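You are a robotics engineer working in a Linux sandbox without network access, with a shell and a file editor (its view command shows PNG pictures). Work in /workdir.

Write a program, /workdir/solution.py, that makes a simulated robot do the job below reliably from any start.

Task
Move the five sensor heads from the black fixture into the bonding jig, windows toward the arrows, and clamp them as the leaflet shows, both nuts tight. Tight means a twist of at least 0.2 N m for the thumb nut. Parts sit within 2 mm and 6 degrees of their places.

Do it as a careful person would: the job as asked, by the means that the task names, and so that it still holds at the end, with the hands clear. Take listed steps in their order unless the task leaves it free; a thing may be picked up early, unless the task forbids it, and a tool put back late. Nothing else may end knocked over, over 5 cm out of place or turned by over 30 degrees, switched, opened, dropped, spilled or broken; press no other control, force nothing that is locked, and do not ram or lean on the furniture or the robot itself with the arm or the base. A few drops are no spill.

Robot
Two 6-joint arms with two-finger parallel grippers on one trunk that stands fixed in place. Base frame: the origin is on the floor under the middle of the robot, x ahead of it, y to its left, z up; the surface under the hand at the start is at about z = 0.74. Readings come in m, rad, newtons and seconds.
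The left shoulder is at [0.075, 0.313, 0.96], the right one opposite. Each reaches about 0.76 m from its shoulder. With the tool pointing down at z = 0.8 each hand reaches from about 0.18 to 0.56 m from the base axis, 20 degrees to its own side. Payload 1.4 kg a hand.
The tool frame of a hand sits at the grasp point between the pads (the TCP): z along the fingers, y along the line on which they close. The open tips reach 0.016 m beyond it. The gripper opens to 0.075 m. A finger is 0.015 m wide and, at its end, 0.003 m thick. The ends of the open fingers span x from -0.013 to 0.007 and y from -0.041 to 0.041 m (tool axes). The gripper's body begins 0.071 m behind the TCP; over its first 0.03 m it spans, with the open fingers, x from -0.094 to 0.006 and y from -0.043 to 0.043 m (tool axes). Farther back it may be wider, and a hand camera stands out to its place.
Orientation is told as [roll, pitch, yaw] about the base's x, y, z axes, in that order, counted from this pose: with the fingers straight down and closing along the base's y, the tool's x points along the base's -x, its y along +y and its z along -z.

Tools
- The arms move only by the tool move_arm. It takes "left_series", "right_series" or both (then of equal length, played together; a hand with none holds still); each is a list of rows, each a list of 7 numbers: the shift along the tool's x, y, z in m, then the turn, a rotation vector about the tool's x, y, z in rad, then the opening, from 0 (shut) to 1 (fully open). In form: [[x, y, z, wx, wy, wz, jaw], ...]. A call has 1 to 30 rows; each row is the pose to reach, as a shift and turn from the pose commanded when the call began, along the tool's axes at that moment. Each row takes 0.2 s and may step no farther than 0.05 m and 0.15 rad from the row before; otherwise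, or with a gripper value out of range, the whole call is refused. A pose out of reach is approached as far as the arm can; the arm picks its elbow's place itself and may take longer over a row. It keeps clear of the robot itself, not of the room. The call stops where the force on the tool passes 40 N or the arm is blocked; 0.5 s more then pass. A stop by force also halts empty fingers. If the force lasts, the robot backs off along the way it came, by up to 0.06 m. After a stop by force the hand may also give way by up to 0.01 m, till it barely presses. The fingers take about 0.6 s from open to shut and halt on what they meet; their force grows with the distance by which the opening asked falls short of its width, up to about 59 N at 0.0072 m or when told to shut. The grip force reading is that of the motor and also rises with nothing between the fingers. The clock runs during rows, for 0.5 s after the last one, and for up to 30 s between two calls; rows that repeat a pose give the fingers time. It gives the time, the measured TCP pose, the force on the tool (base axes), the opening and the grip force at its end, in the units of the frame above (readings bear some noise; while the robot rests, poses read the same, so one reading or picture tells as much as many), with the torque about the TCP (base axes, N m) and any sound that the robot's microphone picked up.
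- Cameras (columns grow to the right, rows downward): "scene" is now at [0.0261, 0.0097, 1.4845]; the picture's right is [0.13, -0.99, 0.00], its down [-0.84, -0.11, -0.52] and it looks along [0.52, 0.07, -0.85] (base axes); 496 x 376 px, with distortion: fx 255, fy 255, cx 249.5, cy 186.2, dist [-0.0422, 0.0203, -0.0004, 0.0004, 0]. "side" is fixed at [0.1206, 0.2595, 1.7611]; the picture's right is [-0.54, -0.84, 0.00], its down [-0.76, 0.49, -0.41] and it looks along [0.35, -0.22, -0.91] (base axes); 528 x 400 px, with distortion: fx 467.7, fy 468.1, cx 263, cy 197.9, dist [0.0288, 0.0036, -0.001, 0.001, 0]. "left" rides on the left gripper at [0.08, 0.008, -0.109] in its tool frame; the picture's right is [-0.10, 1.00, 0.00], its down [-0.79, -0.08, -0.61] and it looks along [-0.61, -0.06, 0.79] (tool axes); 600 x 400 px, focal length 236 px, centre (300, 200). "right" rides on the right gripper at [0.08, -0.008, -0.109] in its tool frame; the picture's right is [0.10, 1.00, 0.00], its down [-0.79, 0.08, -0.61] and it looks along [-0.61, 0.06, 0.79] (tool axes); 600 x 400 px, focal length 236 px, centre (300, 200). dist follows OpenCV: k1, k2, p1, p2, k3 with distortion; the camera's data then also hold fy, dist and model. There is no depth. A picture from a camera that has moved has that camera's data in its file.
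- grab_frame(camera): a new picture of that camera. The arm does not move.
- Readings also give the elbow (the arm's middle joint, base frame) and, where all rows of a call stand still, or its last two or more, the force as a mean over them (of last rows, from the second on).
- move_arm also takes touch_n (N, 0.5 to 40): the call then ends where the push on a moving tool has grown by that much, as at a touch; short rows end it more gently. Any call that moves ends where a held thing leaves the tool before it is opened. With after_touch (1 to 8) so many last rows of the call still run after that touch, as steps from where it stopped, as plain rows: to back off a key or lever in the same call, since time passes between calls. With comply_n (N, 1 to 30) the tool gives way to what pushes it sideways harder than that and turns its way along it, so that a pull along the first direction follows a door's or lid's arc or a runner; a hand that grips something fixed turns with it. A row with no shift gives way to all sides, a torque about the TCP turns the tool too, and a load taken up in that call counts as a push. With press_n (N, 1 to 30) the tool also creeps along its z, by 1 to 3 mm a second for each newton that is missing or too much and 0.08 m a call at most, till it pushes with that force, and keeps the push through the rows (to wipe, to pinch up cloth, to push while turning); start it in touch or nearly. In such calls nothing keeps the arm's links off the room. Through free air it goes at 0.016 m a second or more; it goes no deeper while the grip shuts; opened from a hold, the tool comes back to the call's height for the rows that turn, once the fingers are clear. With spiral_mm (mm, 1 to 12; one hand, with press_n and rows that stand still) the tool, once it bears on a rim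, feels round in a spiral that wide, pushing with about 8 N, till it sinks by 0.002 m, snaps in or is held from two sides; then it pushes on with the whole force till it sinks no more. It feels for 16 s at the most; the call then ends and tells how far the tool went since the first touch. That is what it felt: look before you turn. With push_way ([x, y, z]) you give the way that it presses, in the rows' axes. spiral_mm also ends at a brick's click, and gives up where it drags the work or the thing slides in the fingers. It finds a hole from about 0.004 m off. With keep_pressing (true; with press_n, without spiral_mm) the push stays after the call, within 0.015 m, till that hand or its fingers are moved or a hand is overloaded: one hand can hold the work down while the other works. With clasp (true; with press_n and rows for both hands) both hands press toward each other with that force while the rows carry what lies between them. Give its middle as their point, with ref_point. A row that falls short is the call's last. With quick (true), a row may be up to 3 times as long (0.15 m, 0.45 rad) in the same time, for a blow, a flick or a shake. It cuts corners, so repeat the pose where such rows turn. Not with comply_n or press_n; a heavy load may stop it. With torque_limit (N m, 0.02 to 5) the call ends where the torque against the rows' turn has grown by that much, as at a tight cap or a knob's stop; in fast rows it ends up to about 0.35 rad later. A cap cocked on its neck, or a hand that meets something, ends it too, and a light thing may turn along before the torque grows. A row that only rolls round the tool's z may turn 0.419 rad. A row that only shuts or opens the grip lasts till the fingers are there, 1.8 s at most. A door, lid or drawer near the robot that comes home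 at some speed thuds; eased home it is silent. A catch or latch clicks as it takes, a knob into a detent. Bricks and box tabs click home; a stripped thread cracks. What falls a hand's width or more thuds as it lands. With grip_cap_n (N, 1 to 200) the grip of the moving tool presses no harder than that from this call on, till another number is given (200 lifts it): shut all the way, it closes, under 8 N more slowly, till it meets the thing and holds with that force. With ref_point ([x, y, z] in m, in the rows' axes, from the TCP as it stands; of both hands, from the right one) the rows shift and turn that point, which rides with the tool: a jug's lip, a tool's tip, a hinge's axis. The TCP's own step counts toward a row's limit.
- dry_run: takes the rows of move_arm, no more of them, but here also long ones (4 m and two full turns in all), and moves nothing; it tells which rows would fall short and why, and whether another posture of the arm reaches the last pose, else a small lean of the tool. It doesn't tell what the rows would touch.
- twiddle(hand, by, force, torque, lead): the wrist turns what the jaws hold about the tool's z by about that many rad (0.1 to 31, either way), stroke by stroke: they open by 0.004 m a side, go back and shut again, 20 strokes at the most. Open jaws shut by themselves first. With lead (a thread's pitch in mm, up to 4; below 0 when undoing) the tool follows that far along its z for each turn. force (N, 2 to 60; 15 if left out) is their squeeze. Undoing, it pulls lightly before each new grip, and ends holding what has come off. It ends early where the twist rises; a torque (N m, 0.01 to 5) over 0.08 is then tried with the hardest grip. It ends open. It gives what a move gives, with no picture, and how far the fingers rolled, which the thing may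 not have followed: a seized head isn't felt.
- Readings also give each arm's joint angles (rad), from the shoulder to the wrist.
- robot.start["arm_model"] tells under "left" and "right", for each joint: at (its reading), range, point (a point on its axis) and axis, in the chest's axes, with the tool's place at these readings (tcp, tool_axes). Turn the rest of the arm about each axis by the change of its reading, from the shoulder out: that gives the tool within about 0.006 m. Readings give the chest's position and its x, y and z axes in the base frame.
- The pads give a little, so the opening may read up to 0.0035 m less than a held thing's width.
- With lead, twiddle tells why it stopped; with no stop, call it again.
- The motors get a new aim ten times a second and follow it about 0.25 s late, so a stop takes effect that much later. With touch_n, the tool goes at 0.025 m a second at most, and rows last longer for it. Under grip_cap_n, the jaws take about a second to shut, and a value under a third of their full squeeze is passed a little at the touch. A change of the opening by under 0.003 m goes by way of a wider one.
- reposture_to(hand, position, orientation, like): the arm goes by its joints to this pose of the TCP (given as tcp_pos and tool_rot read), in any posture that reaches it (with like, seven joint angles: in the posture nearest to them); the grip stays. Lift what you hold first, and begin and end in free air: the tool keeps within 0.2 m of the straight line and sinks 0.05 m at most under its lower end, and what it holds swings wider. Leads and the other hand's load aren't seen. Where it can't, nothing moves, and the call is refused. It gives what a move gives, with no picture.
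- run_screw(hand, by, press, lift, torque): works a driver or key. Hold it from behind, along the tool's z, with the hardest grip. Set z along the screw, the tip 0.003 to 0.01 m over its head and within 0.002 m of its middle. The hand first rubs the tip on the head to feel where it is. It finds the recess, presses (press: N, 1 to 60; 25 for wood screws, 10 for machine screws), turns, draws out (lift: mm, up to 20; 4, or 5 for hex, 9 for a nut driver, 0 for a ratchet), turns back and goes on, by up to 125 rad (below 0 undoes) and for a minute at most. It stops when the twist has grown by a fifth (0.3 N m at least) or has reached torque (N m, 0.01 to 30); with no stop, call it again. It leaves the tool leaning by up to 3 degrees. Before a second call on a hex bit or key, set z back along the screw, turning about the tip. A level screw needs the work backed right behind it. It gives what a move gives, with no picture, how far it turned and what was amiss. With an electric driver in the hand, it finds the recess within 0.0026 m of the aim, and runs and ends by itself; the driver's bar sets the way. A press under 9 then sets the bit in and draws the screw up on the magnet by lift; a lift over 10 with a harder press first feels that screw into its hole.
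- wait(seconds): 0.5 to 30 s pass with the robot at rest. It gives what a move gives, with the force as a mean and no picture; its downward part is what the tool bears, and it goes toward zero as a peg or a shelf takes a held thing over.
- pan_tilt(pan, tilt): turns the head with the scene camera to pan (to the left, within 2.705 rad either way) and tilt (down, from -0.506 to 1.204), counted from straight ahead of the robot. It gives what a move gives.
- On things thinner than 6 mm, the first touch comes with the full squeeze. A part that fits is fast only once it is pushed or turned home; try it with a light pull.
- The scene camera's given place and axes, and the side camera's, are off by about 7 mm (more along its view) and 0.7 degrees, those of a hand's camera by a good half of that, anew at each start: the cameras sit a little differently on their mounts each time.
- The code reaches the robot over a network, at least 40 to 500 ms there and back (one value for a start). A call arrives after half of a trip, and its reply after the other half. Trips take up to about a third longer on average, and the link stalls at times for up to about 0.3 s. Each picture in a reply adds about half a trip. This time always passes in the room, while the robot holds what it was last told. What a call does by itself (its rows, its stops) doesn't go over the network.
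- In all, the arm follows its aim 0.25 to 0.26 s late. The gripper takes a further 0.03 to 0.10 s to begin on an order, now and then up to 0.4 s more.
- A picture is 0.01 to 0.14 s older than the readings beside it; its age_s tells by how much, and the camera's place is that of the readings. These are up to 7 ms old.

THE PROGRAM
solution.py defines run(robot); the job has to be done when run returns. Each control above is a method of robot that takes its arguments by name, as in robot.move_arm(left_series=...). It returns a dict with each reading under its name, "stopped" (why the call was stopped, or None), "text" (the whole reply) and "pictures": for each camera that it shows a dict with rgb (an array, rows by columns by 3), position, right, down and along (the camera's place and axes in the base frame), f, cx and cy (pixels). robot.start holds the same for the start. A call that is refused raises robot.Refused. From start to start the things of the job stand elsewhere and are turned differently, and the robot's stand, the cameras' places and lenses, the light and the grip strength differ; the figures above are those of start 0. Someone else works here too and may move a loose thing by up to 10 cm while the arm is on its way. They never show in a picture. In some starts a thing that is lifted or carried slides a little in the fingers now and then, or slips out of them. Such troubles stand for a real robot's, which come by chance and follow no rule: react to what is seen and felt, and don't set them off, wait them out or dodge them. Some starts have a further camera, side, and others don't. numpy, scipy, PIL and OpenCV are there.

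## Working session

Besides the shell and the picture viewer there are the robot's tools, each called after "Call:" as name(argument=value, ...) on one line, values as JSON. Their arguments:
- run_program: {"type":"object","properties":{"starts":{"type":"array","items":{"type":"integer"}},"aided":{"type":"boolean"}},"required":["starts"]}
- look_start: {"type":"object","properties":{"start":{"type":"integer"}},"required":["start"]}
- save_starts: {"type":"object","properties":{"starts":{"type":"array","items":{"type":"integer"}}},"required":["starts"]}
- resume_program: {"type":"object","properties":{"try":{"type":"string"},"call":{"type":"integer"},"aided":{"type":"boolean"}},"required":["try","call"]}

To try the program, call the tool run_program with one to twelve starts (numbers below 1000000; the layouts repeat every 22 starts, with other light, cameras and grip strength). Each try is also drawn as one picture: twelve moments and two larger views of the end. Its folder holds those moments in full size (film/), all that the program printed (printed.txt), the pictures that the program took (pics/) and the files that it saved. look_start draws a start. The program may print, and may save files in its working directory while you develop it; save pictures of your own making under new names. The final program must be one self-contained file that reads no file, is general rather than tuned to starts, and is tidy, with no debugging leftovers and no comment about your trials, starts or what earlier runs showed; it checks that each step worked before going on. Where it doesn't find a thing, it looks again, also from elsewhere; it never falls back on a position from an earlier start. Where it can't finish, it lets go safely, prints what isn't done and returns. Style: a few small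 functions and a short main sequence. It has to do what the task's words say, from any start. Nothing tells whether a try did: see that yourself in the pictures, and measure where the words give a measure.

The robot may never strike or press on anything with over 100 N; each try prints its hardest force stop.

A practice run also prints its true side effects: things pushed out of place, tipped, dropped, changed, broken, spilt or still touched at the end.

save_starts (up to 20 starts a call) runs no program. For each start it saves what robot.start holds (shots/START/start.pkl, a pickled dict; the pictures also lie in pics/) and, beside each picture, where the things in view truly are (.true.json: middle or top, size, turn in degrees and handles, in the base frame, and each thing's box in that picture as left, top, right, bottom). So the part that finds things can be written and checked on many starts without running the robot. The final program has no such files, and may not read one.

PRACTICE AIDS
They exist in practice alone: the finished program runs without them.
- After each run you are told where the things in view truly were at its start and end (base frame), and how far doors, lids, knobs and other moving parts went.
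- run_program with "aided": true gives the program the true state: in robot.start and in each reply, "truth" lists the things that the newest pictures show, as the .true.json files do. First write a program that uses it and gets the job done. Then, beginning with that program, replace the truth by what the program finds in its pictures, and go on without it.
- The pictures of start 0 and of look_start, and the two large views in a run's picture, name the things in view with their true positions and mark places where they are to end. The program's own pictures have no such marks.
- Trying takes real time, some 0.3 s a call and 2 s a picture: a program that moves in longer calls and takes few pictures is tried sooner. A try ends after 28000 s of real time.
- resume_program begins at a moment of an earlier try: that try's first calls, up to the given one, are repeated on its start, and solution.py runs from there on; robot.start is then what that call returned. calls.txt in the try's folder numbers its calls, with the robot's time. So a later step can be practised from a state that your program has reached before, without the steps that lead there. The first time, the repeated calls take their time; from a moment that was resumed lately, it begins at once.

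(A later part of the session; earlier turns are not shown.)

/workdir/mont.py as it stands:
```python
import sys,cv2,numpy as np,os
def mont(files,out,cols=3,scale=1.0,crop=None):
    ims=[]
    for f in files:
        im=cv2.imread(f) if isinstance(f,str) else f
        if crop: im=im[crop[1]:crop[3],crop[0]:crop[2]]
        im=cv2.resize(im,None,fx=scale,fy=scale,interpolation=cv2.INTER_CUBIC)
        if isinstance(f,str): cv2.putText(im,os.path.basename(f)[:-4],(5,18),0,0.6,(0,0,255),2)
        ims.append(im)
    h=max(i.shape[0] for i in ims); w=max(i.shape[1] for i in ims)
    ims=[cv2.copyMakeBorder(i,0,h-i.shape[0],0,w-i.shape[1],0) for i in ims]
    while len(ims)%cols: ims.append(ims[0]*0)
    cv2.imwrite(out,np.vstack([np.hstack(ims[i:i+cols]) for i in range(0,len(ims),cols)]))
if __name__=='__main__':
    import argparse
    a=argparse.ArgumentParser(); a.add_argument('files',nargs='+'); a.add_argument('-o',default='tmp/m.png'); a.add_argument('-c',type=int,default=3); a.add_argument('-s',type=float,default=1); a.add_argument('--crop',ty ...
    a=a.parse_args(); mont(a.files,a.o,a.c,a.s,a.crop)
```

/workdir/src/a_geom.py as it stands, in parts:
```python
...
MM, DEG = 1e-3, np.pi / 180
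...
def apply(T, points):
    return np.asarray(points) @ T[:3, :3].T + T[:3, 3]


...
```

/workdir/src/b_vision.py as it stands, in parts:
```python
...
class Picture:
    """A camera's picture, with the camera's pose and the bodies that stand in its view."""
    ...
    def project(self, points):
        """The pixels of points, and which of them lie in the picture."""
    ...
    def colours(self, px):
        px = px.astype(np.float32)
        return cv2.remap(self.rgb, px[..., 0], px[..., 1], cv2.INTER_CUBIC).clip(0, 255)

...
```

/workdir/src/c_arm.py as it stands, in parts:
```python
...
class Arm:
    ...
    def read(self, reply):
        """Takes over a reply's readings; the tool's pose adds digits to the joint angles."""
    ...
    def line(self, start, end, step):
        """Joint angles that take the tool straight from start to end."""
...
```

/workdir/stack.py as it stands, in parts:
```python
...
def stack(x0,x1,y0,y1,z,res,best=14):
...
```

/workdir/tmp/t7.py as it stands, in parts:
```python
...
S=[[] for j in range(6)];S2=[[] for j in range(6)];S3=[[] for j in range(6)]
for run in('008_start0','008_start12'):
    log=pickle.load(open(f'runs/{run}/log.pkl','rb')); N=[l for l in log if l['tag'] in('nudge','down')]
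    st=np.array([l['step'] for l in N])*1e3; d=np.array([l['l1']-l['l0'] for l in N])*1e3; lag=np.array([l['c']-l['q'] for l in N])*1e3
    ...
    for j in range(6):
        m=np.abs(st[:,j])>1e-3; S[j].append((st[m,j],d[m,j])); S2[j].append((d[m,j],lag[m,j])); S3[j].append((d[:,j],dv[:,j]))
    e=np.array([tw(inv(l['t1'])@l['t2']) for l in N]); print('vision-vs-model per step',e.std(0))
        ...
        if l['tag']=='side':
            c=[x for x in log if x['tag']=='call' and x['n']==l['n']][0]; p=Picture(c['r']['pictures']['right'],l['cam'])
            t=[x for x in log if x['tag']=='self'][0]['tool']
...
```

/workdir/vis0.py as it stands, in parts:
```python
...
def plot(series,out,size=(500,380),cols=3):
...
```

View /workdir/tmp/m.png

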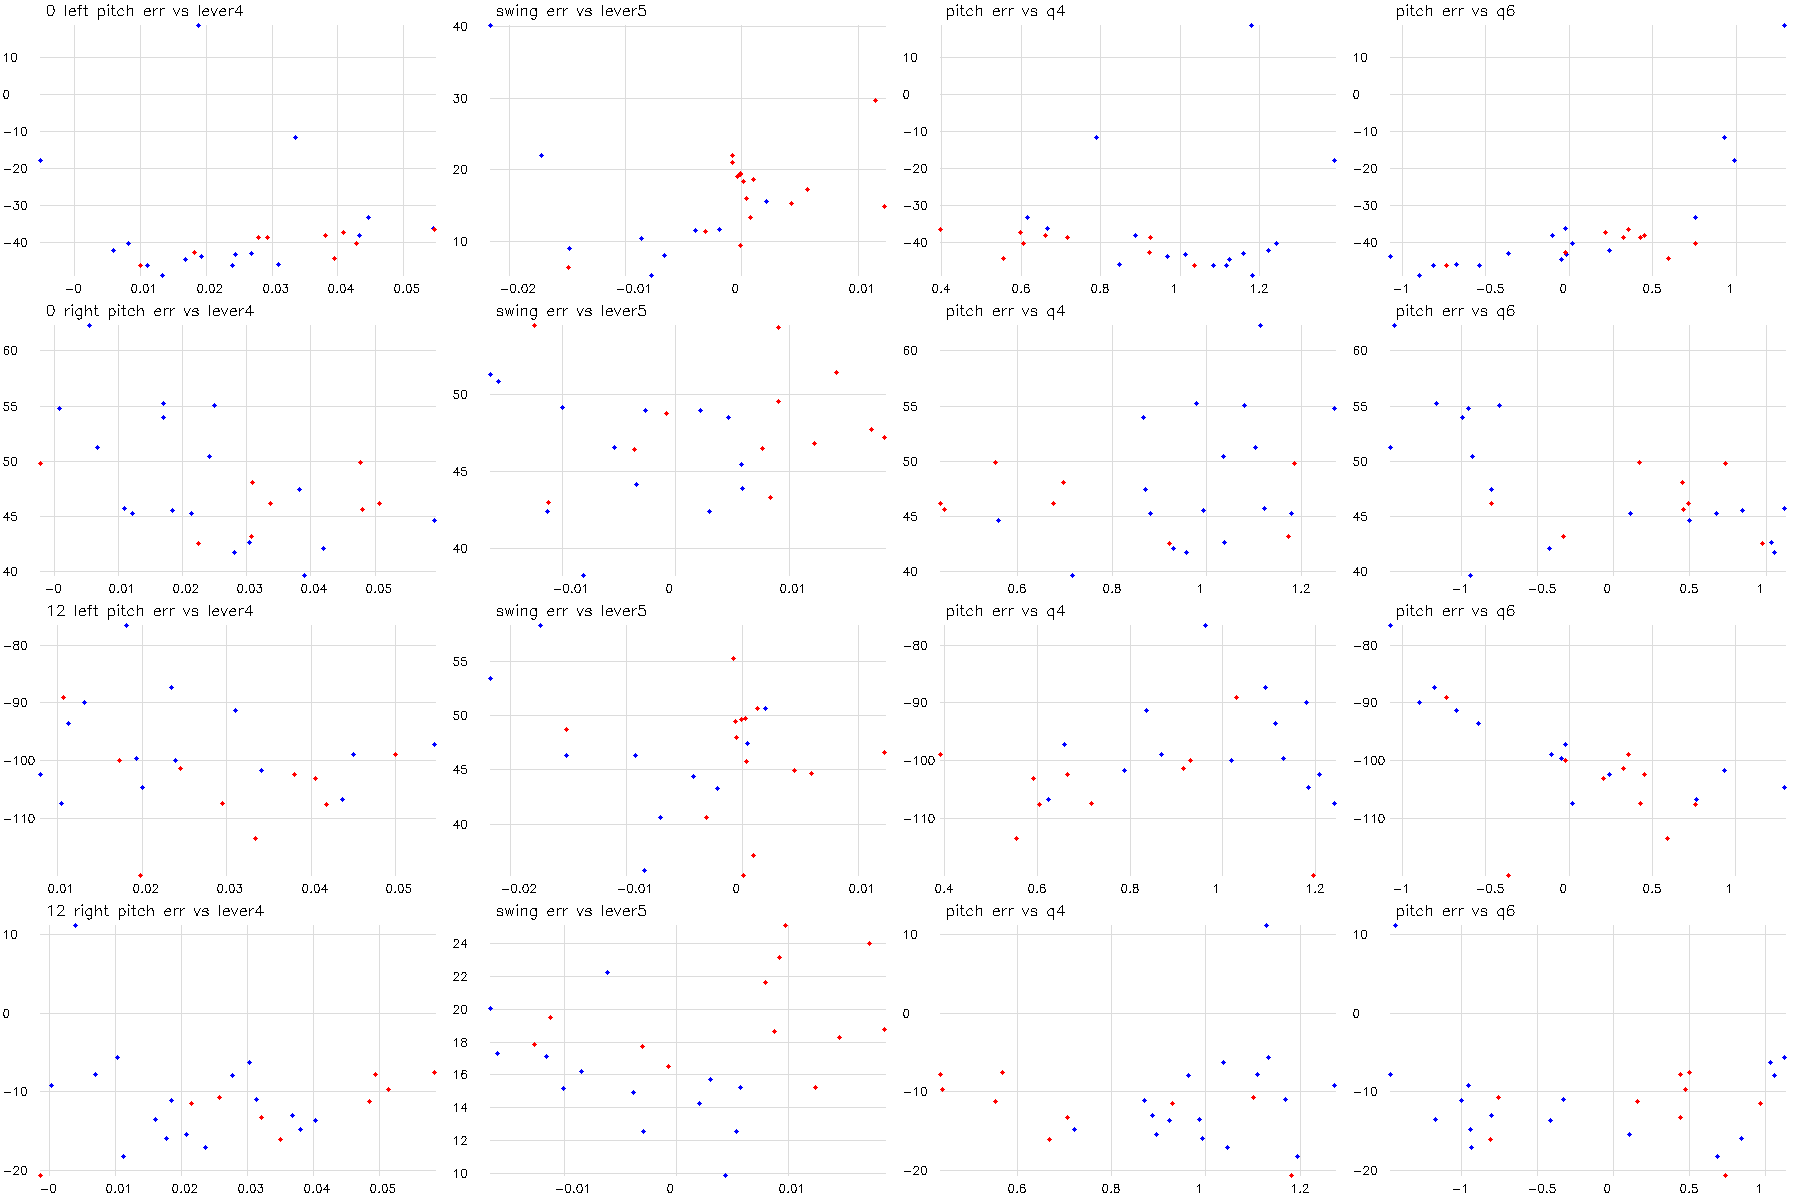

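View /workdir/tmp/at0.png

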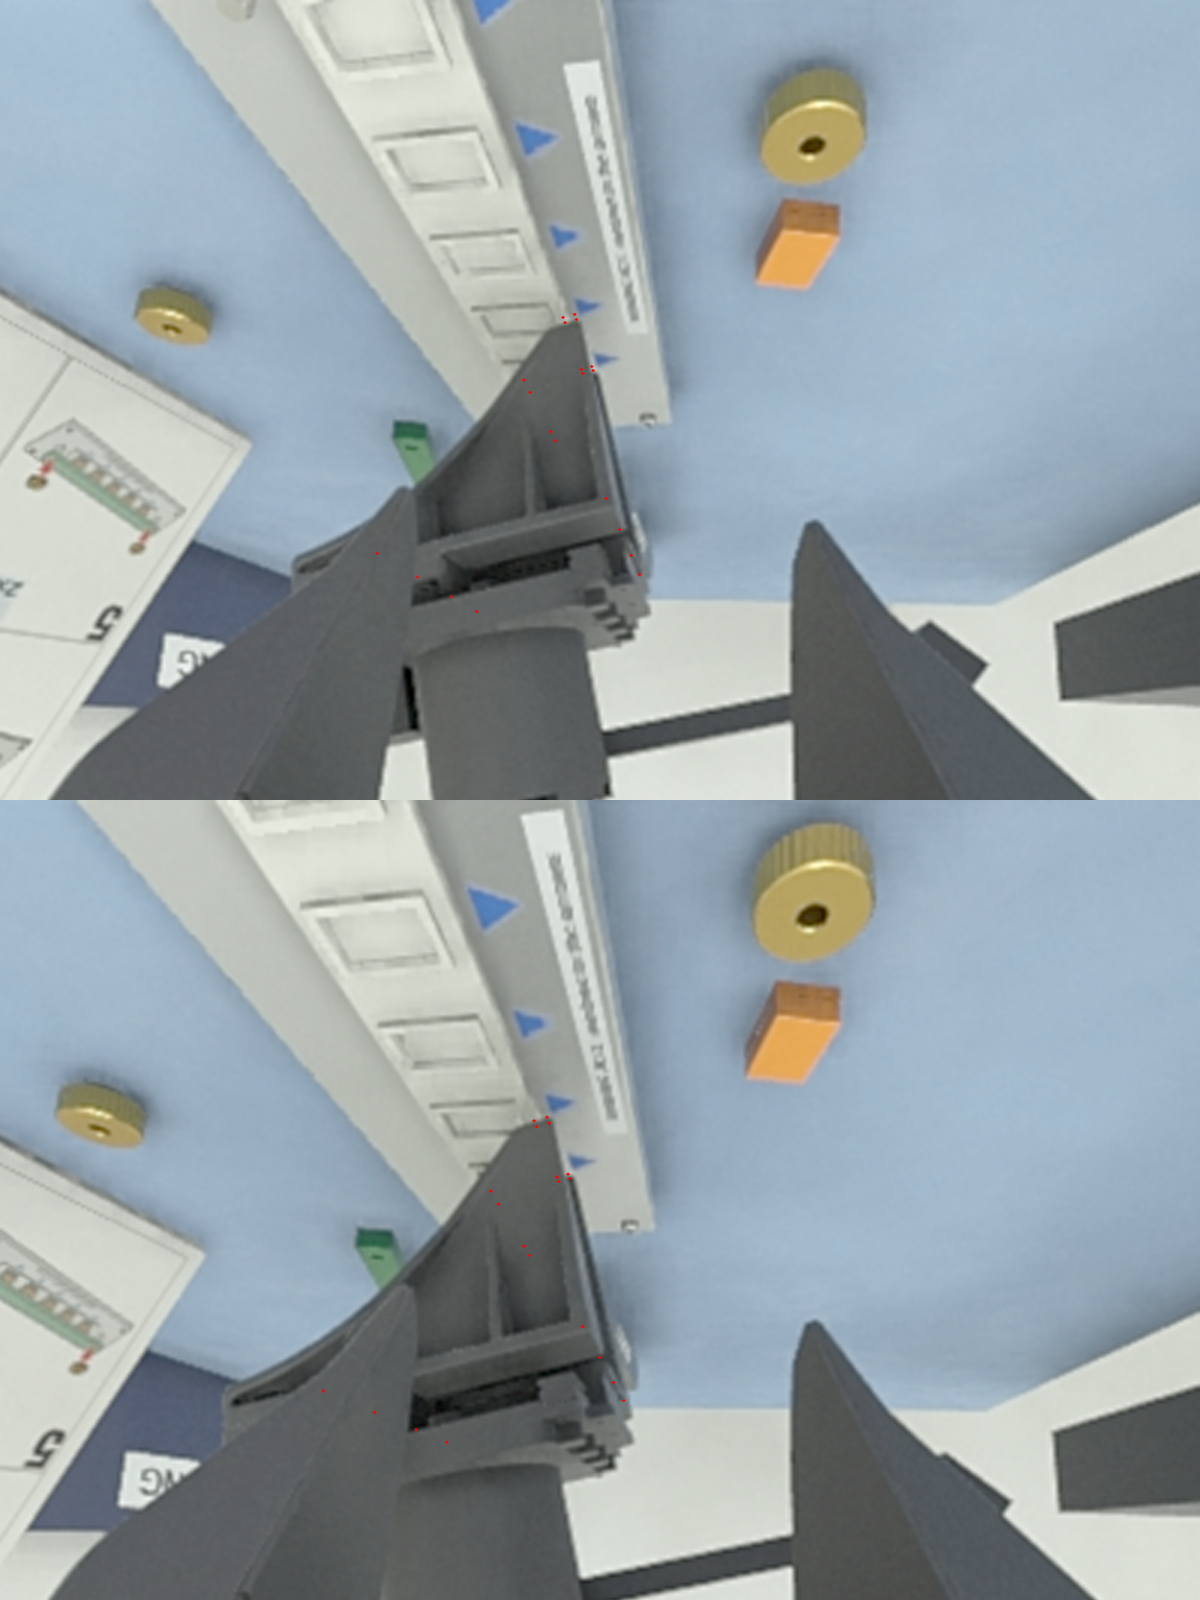

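```bash
cd /workdir && sed -i 's/m=np.abs(st\[:,j\])>1e-3;/m=np.abs(st[:,j])>1e-3; m[0]=True;/' tmp/t7.py && python3 tmp/t7.py && cat > tmp/t8.py <<'E'
exec(open('dv.py').read())
ims=[]
for run in('008_start0','008_start12'):
    log=pickle.load(open(f'runs/{run}/log.pkl','rb')); t=[x for x in log if x['tag']=='self'][0]['tool']
    l=[l for l in log if l['tag']=='side'][1]
    c=[x for x in log if x['tag']=='call' and x['n']==l['n']][0]; p=Picture(c['r']['pictures']['right'],l['cam'])
    Z,X=np.meshgrid(np.arange(-70,25,.125),np.arange(-70,20,.125),indexing='ij')
    im=p.colours(p.project(apply(t,np.stack([X,X*0-16.5,Z],-1)*MM))[0]); im=(255*(im[...,::-1]/255)**.7).astype(np.uint8).copy()
    for z in range(-70,25,10): cv2.line(im,(0,(z+70)*8),(720,(z+70)*8),(0,0,255)); cv2.putText(im,str(z),(0,(z+70)*8),0,.5,(0,0,255))
    for x in range(-70,25,10): cv2.line(im,((x+70)*8,0),((x+70)*8,760),(0,0,255)); cv2.putText(im,str(x),((x+70)*8,750),0,.5,(0,0,255))
    ims.append(im)
mont(ims,'tmp/a.png',2)
E
python3 tmp/t8.py
```

```text
vision-vs-model per step [0.3361 0.252  0.2346 0.0435 0.0522 0.0537]
vision-vs-model per step [0.2826 0.2034 0.1788 0.0688 0.0619 0.0504]
```

View /workdir/tmp/m.png

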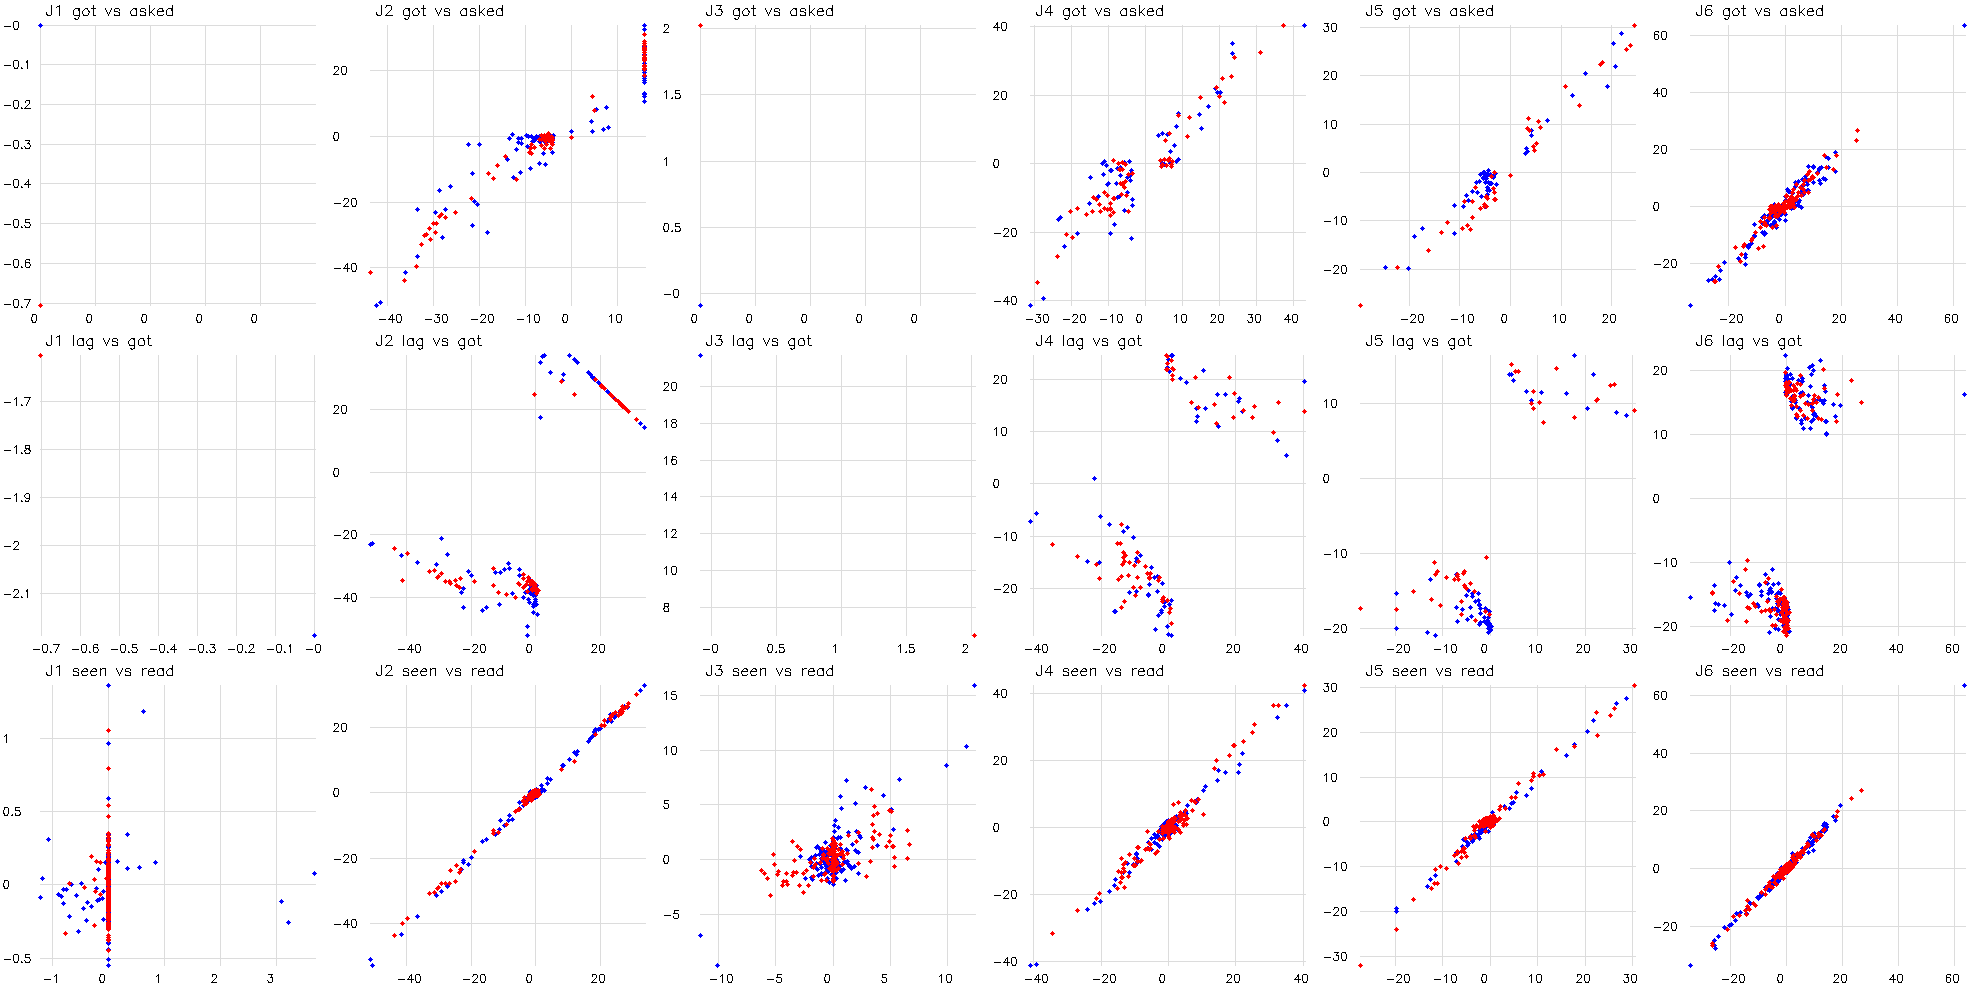

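View /workdir/tmp/a.png

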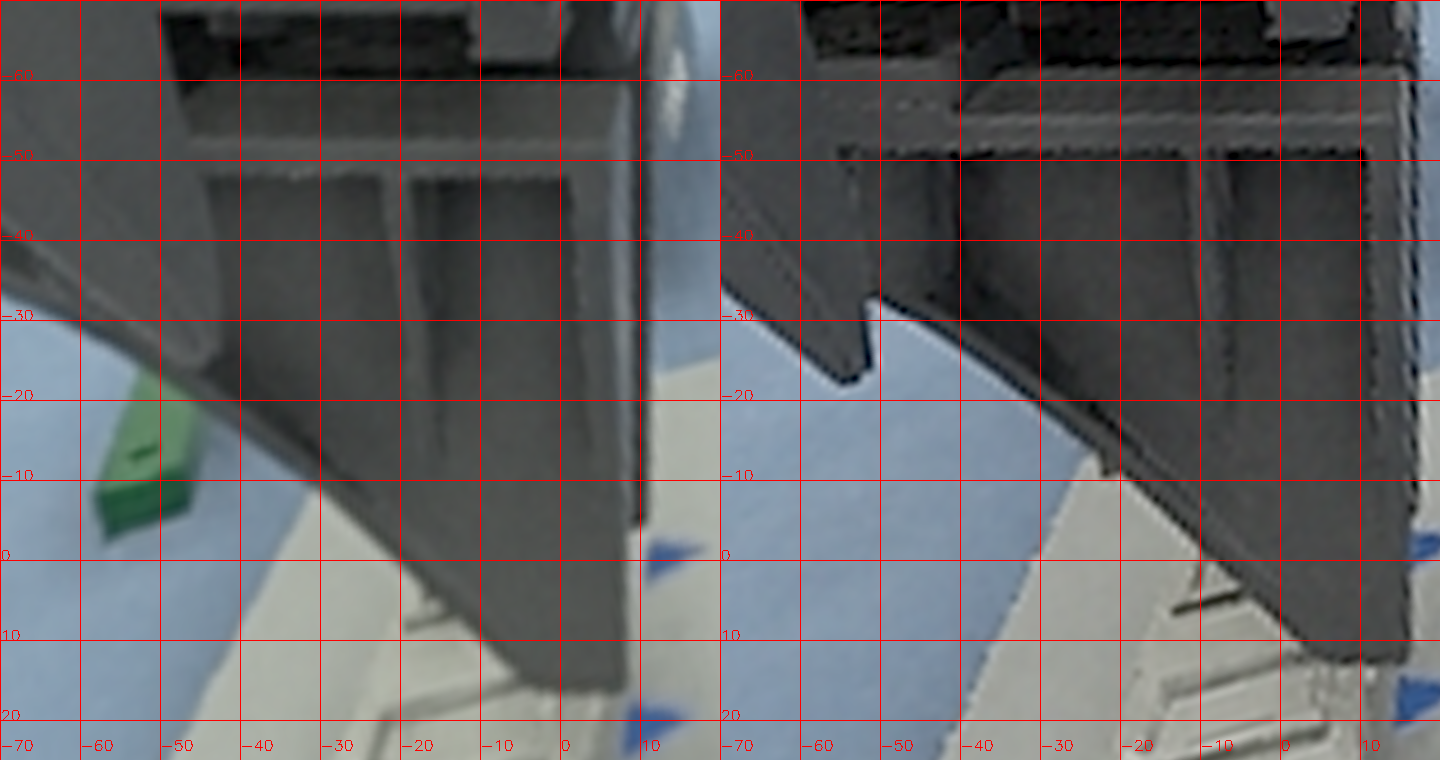

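```bash
cd /workdir && head -3 runs/008_start0/printed.txt runs/008_start12/printed.txt; cat > tmp/t7.py <<'E'
exec(open('dv.py').read())
from vis0 import plot
P=[]
for run in('008_start0','008_start12'):
    log=pickle.load(open(f'runs/{run}/log.pkl','rb')); N=[l for l in log if l['tag'] in('nudge','down')]
    st=np.array([l['step'] for l in N])*1e3; d=np.array([l['l1']-l['l0'] for l in N])*1e3; lag=np.array([l['c']-l['q'] for l in N])*1e3; q=np.array([l['q'] for l in N])*1e3
    for j in (1,3,4,5):
        m=np.abs(st[:,j])>1e-3
        P.append((f'{run} J{j+1} lag vs q',[(q[k,j],lag[k,j]) for k in(m&(np.abs(d[:,j])>2),m&(np.abs(d[:,j])<=2))]))
for run in('007_start0','007_start12'):
    log=pickle.load(open(f'runs/{run}/log.pkl','rb')); N=[l for l in log if l['tag']=='step' and l['side']=='left']
    q=np.array([l['q'] for l in N])*1e3; lag=np.array([l['qc']-l['q'] for l in N])*1e3; d=np.diff(q,axis=0,prepend=q[:1])
    for j in (0,1,2,3):
        P.append((f'{run} J{j+1} lag vs q',[(q[k,j],lag[k,j]) for k in((np.abs(d[:,j])>2),(np.abs(d[:,j])<=2))]))
plot(P,'tmp/m.png',(480,330),4)
E
python3 tmp/t7.py
```

```text
==> runs/008_start0/printed.txt <==
right 6 [  73.96   -8.92 -102.13] [ -0.01   5.27  -7.01  52.51  40.56 -23.05   0.    18.66 -19.07   5.17   1.14  -0.02  -1.14  -0.21   0.15   3.66  -5.12  -2.44   5.23   4.33   1.06  -5.22  -1.9   -0.06]
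left 6 [  79.43    2.48 -104.32] [  0.92   0.4   -1.56 -39.98  17.17  19.78   0.     9.65  -6.04   4.98   2.28   0.09  -0.58   0.05   0.01  11.69   1.72   2.99 -11.42   0.57   0.61   5.42  -3.29   6.33]
arrive [-3.92 -1.14 -3.63 -0.18 -1.21 -0.86]

==> runs/008_start12/printed.txt <==
right 6 [ 59.78   4.72 -79.85] [ -0.36  -5.74  17.9  -25.92  14.84 -54.43  -0.   -47.04  45.98  46.64  39.71  -0.13  20.9   -7.08 -11.58  -5.22   1.5   31.15  -7.94  -1.31  14.25  -5.38   4.07  -2.49]
left 6 [  76.77    8.54 -111.38] [  3.3   -0.08  -5.23 -90.19  64.73  25.85  -0.    11.48 -14.16  12.11   5.32  -0.03  -0.67   0.05  -0.36  -6.68  -3.14   3.97 -25.34   0.09   2.53   1.7   -0.78  22.65]
arrive [-5.29 -2.1  -3.88 -0.26 -1.07 -0.9 ]
```

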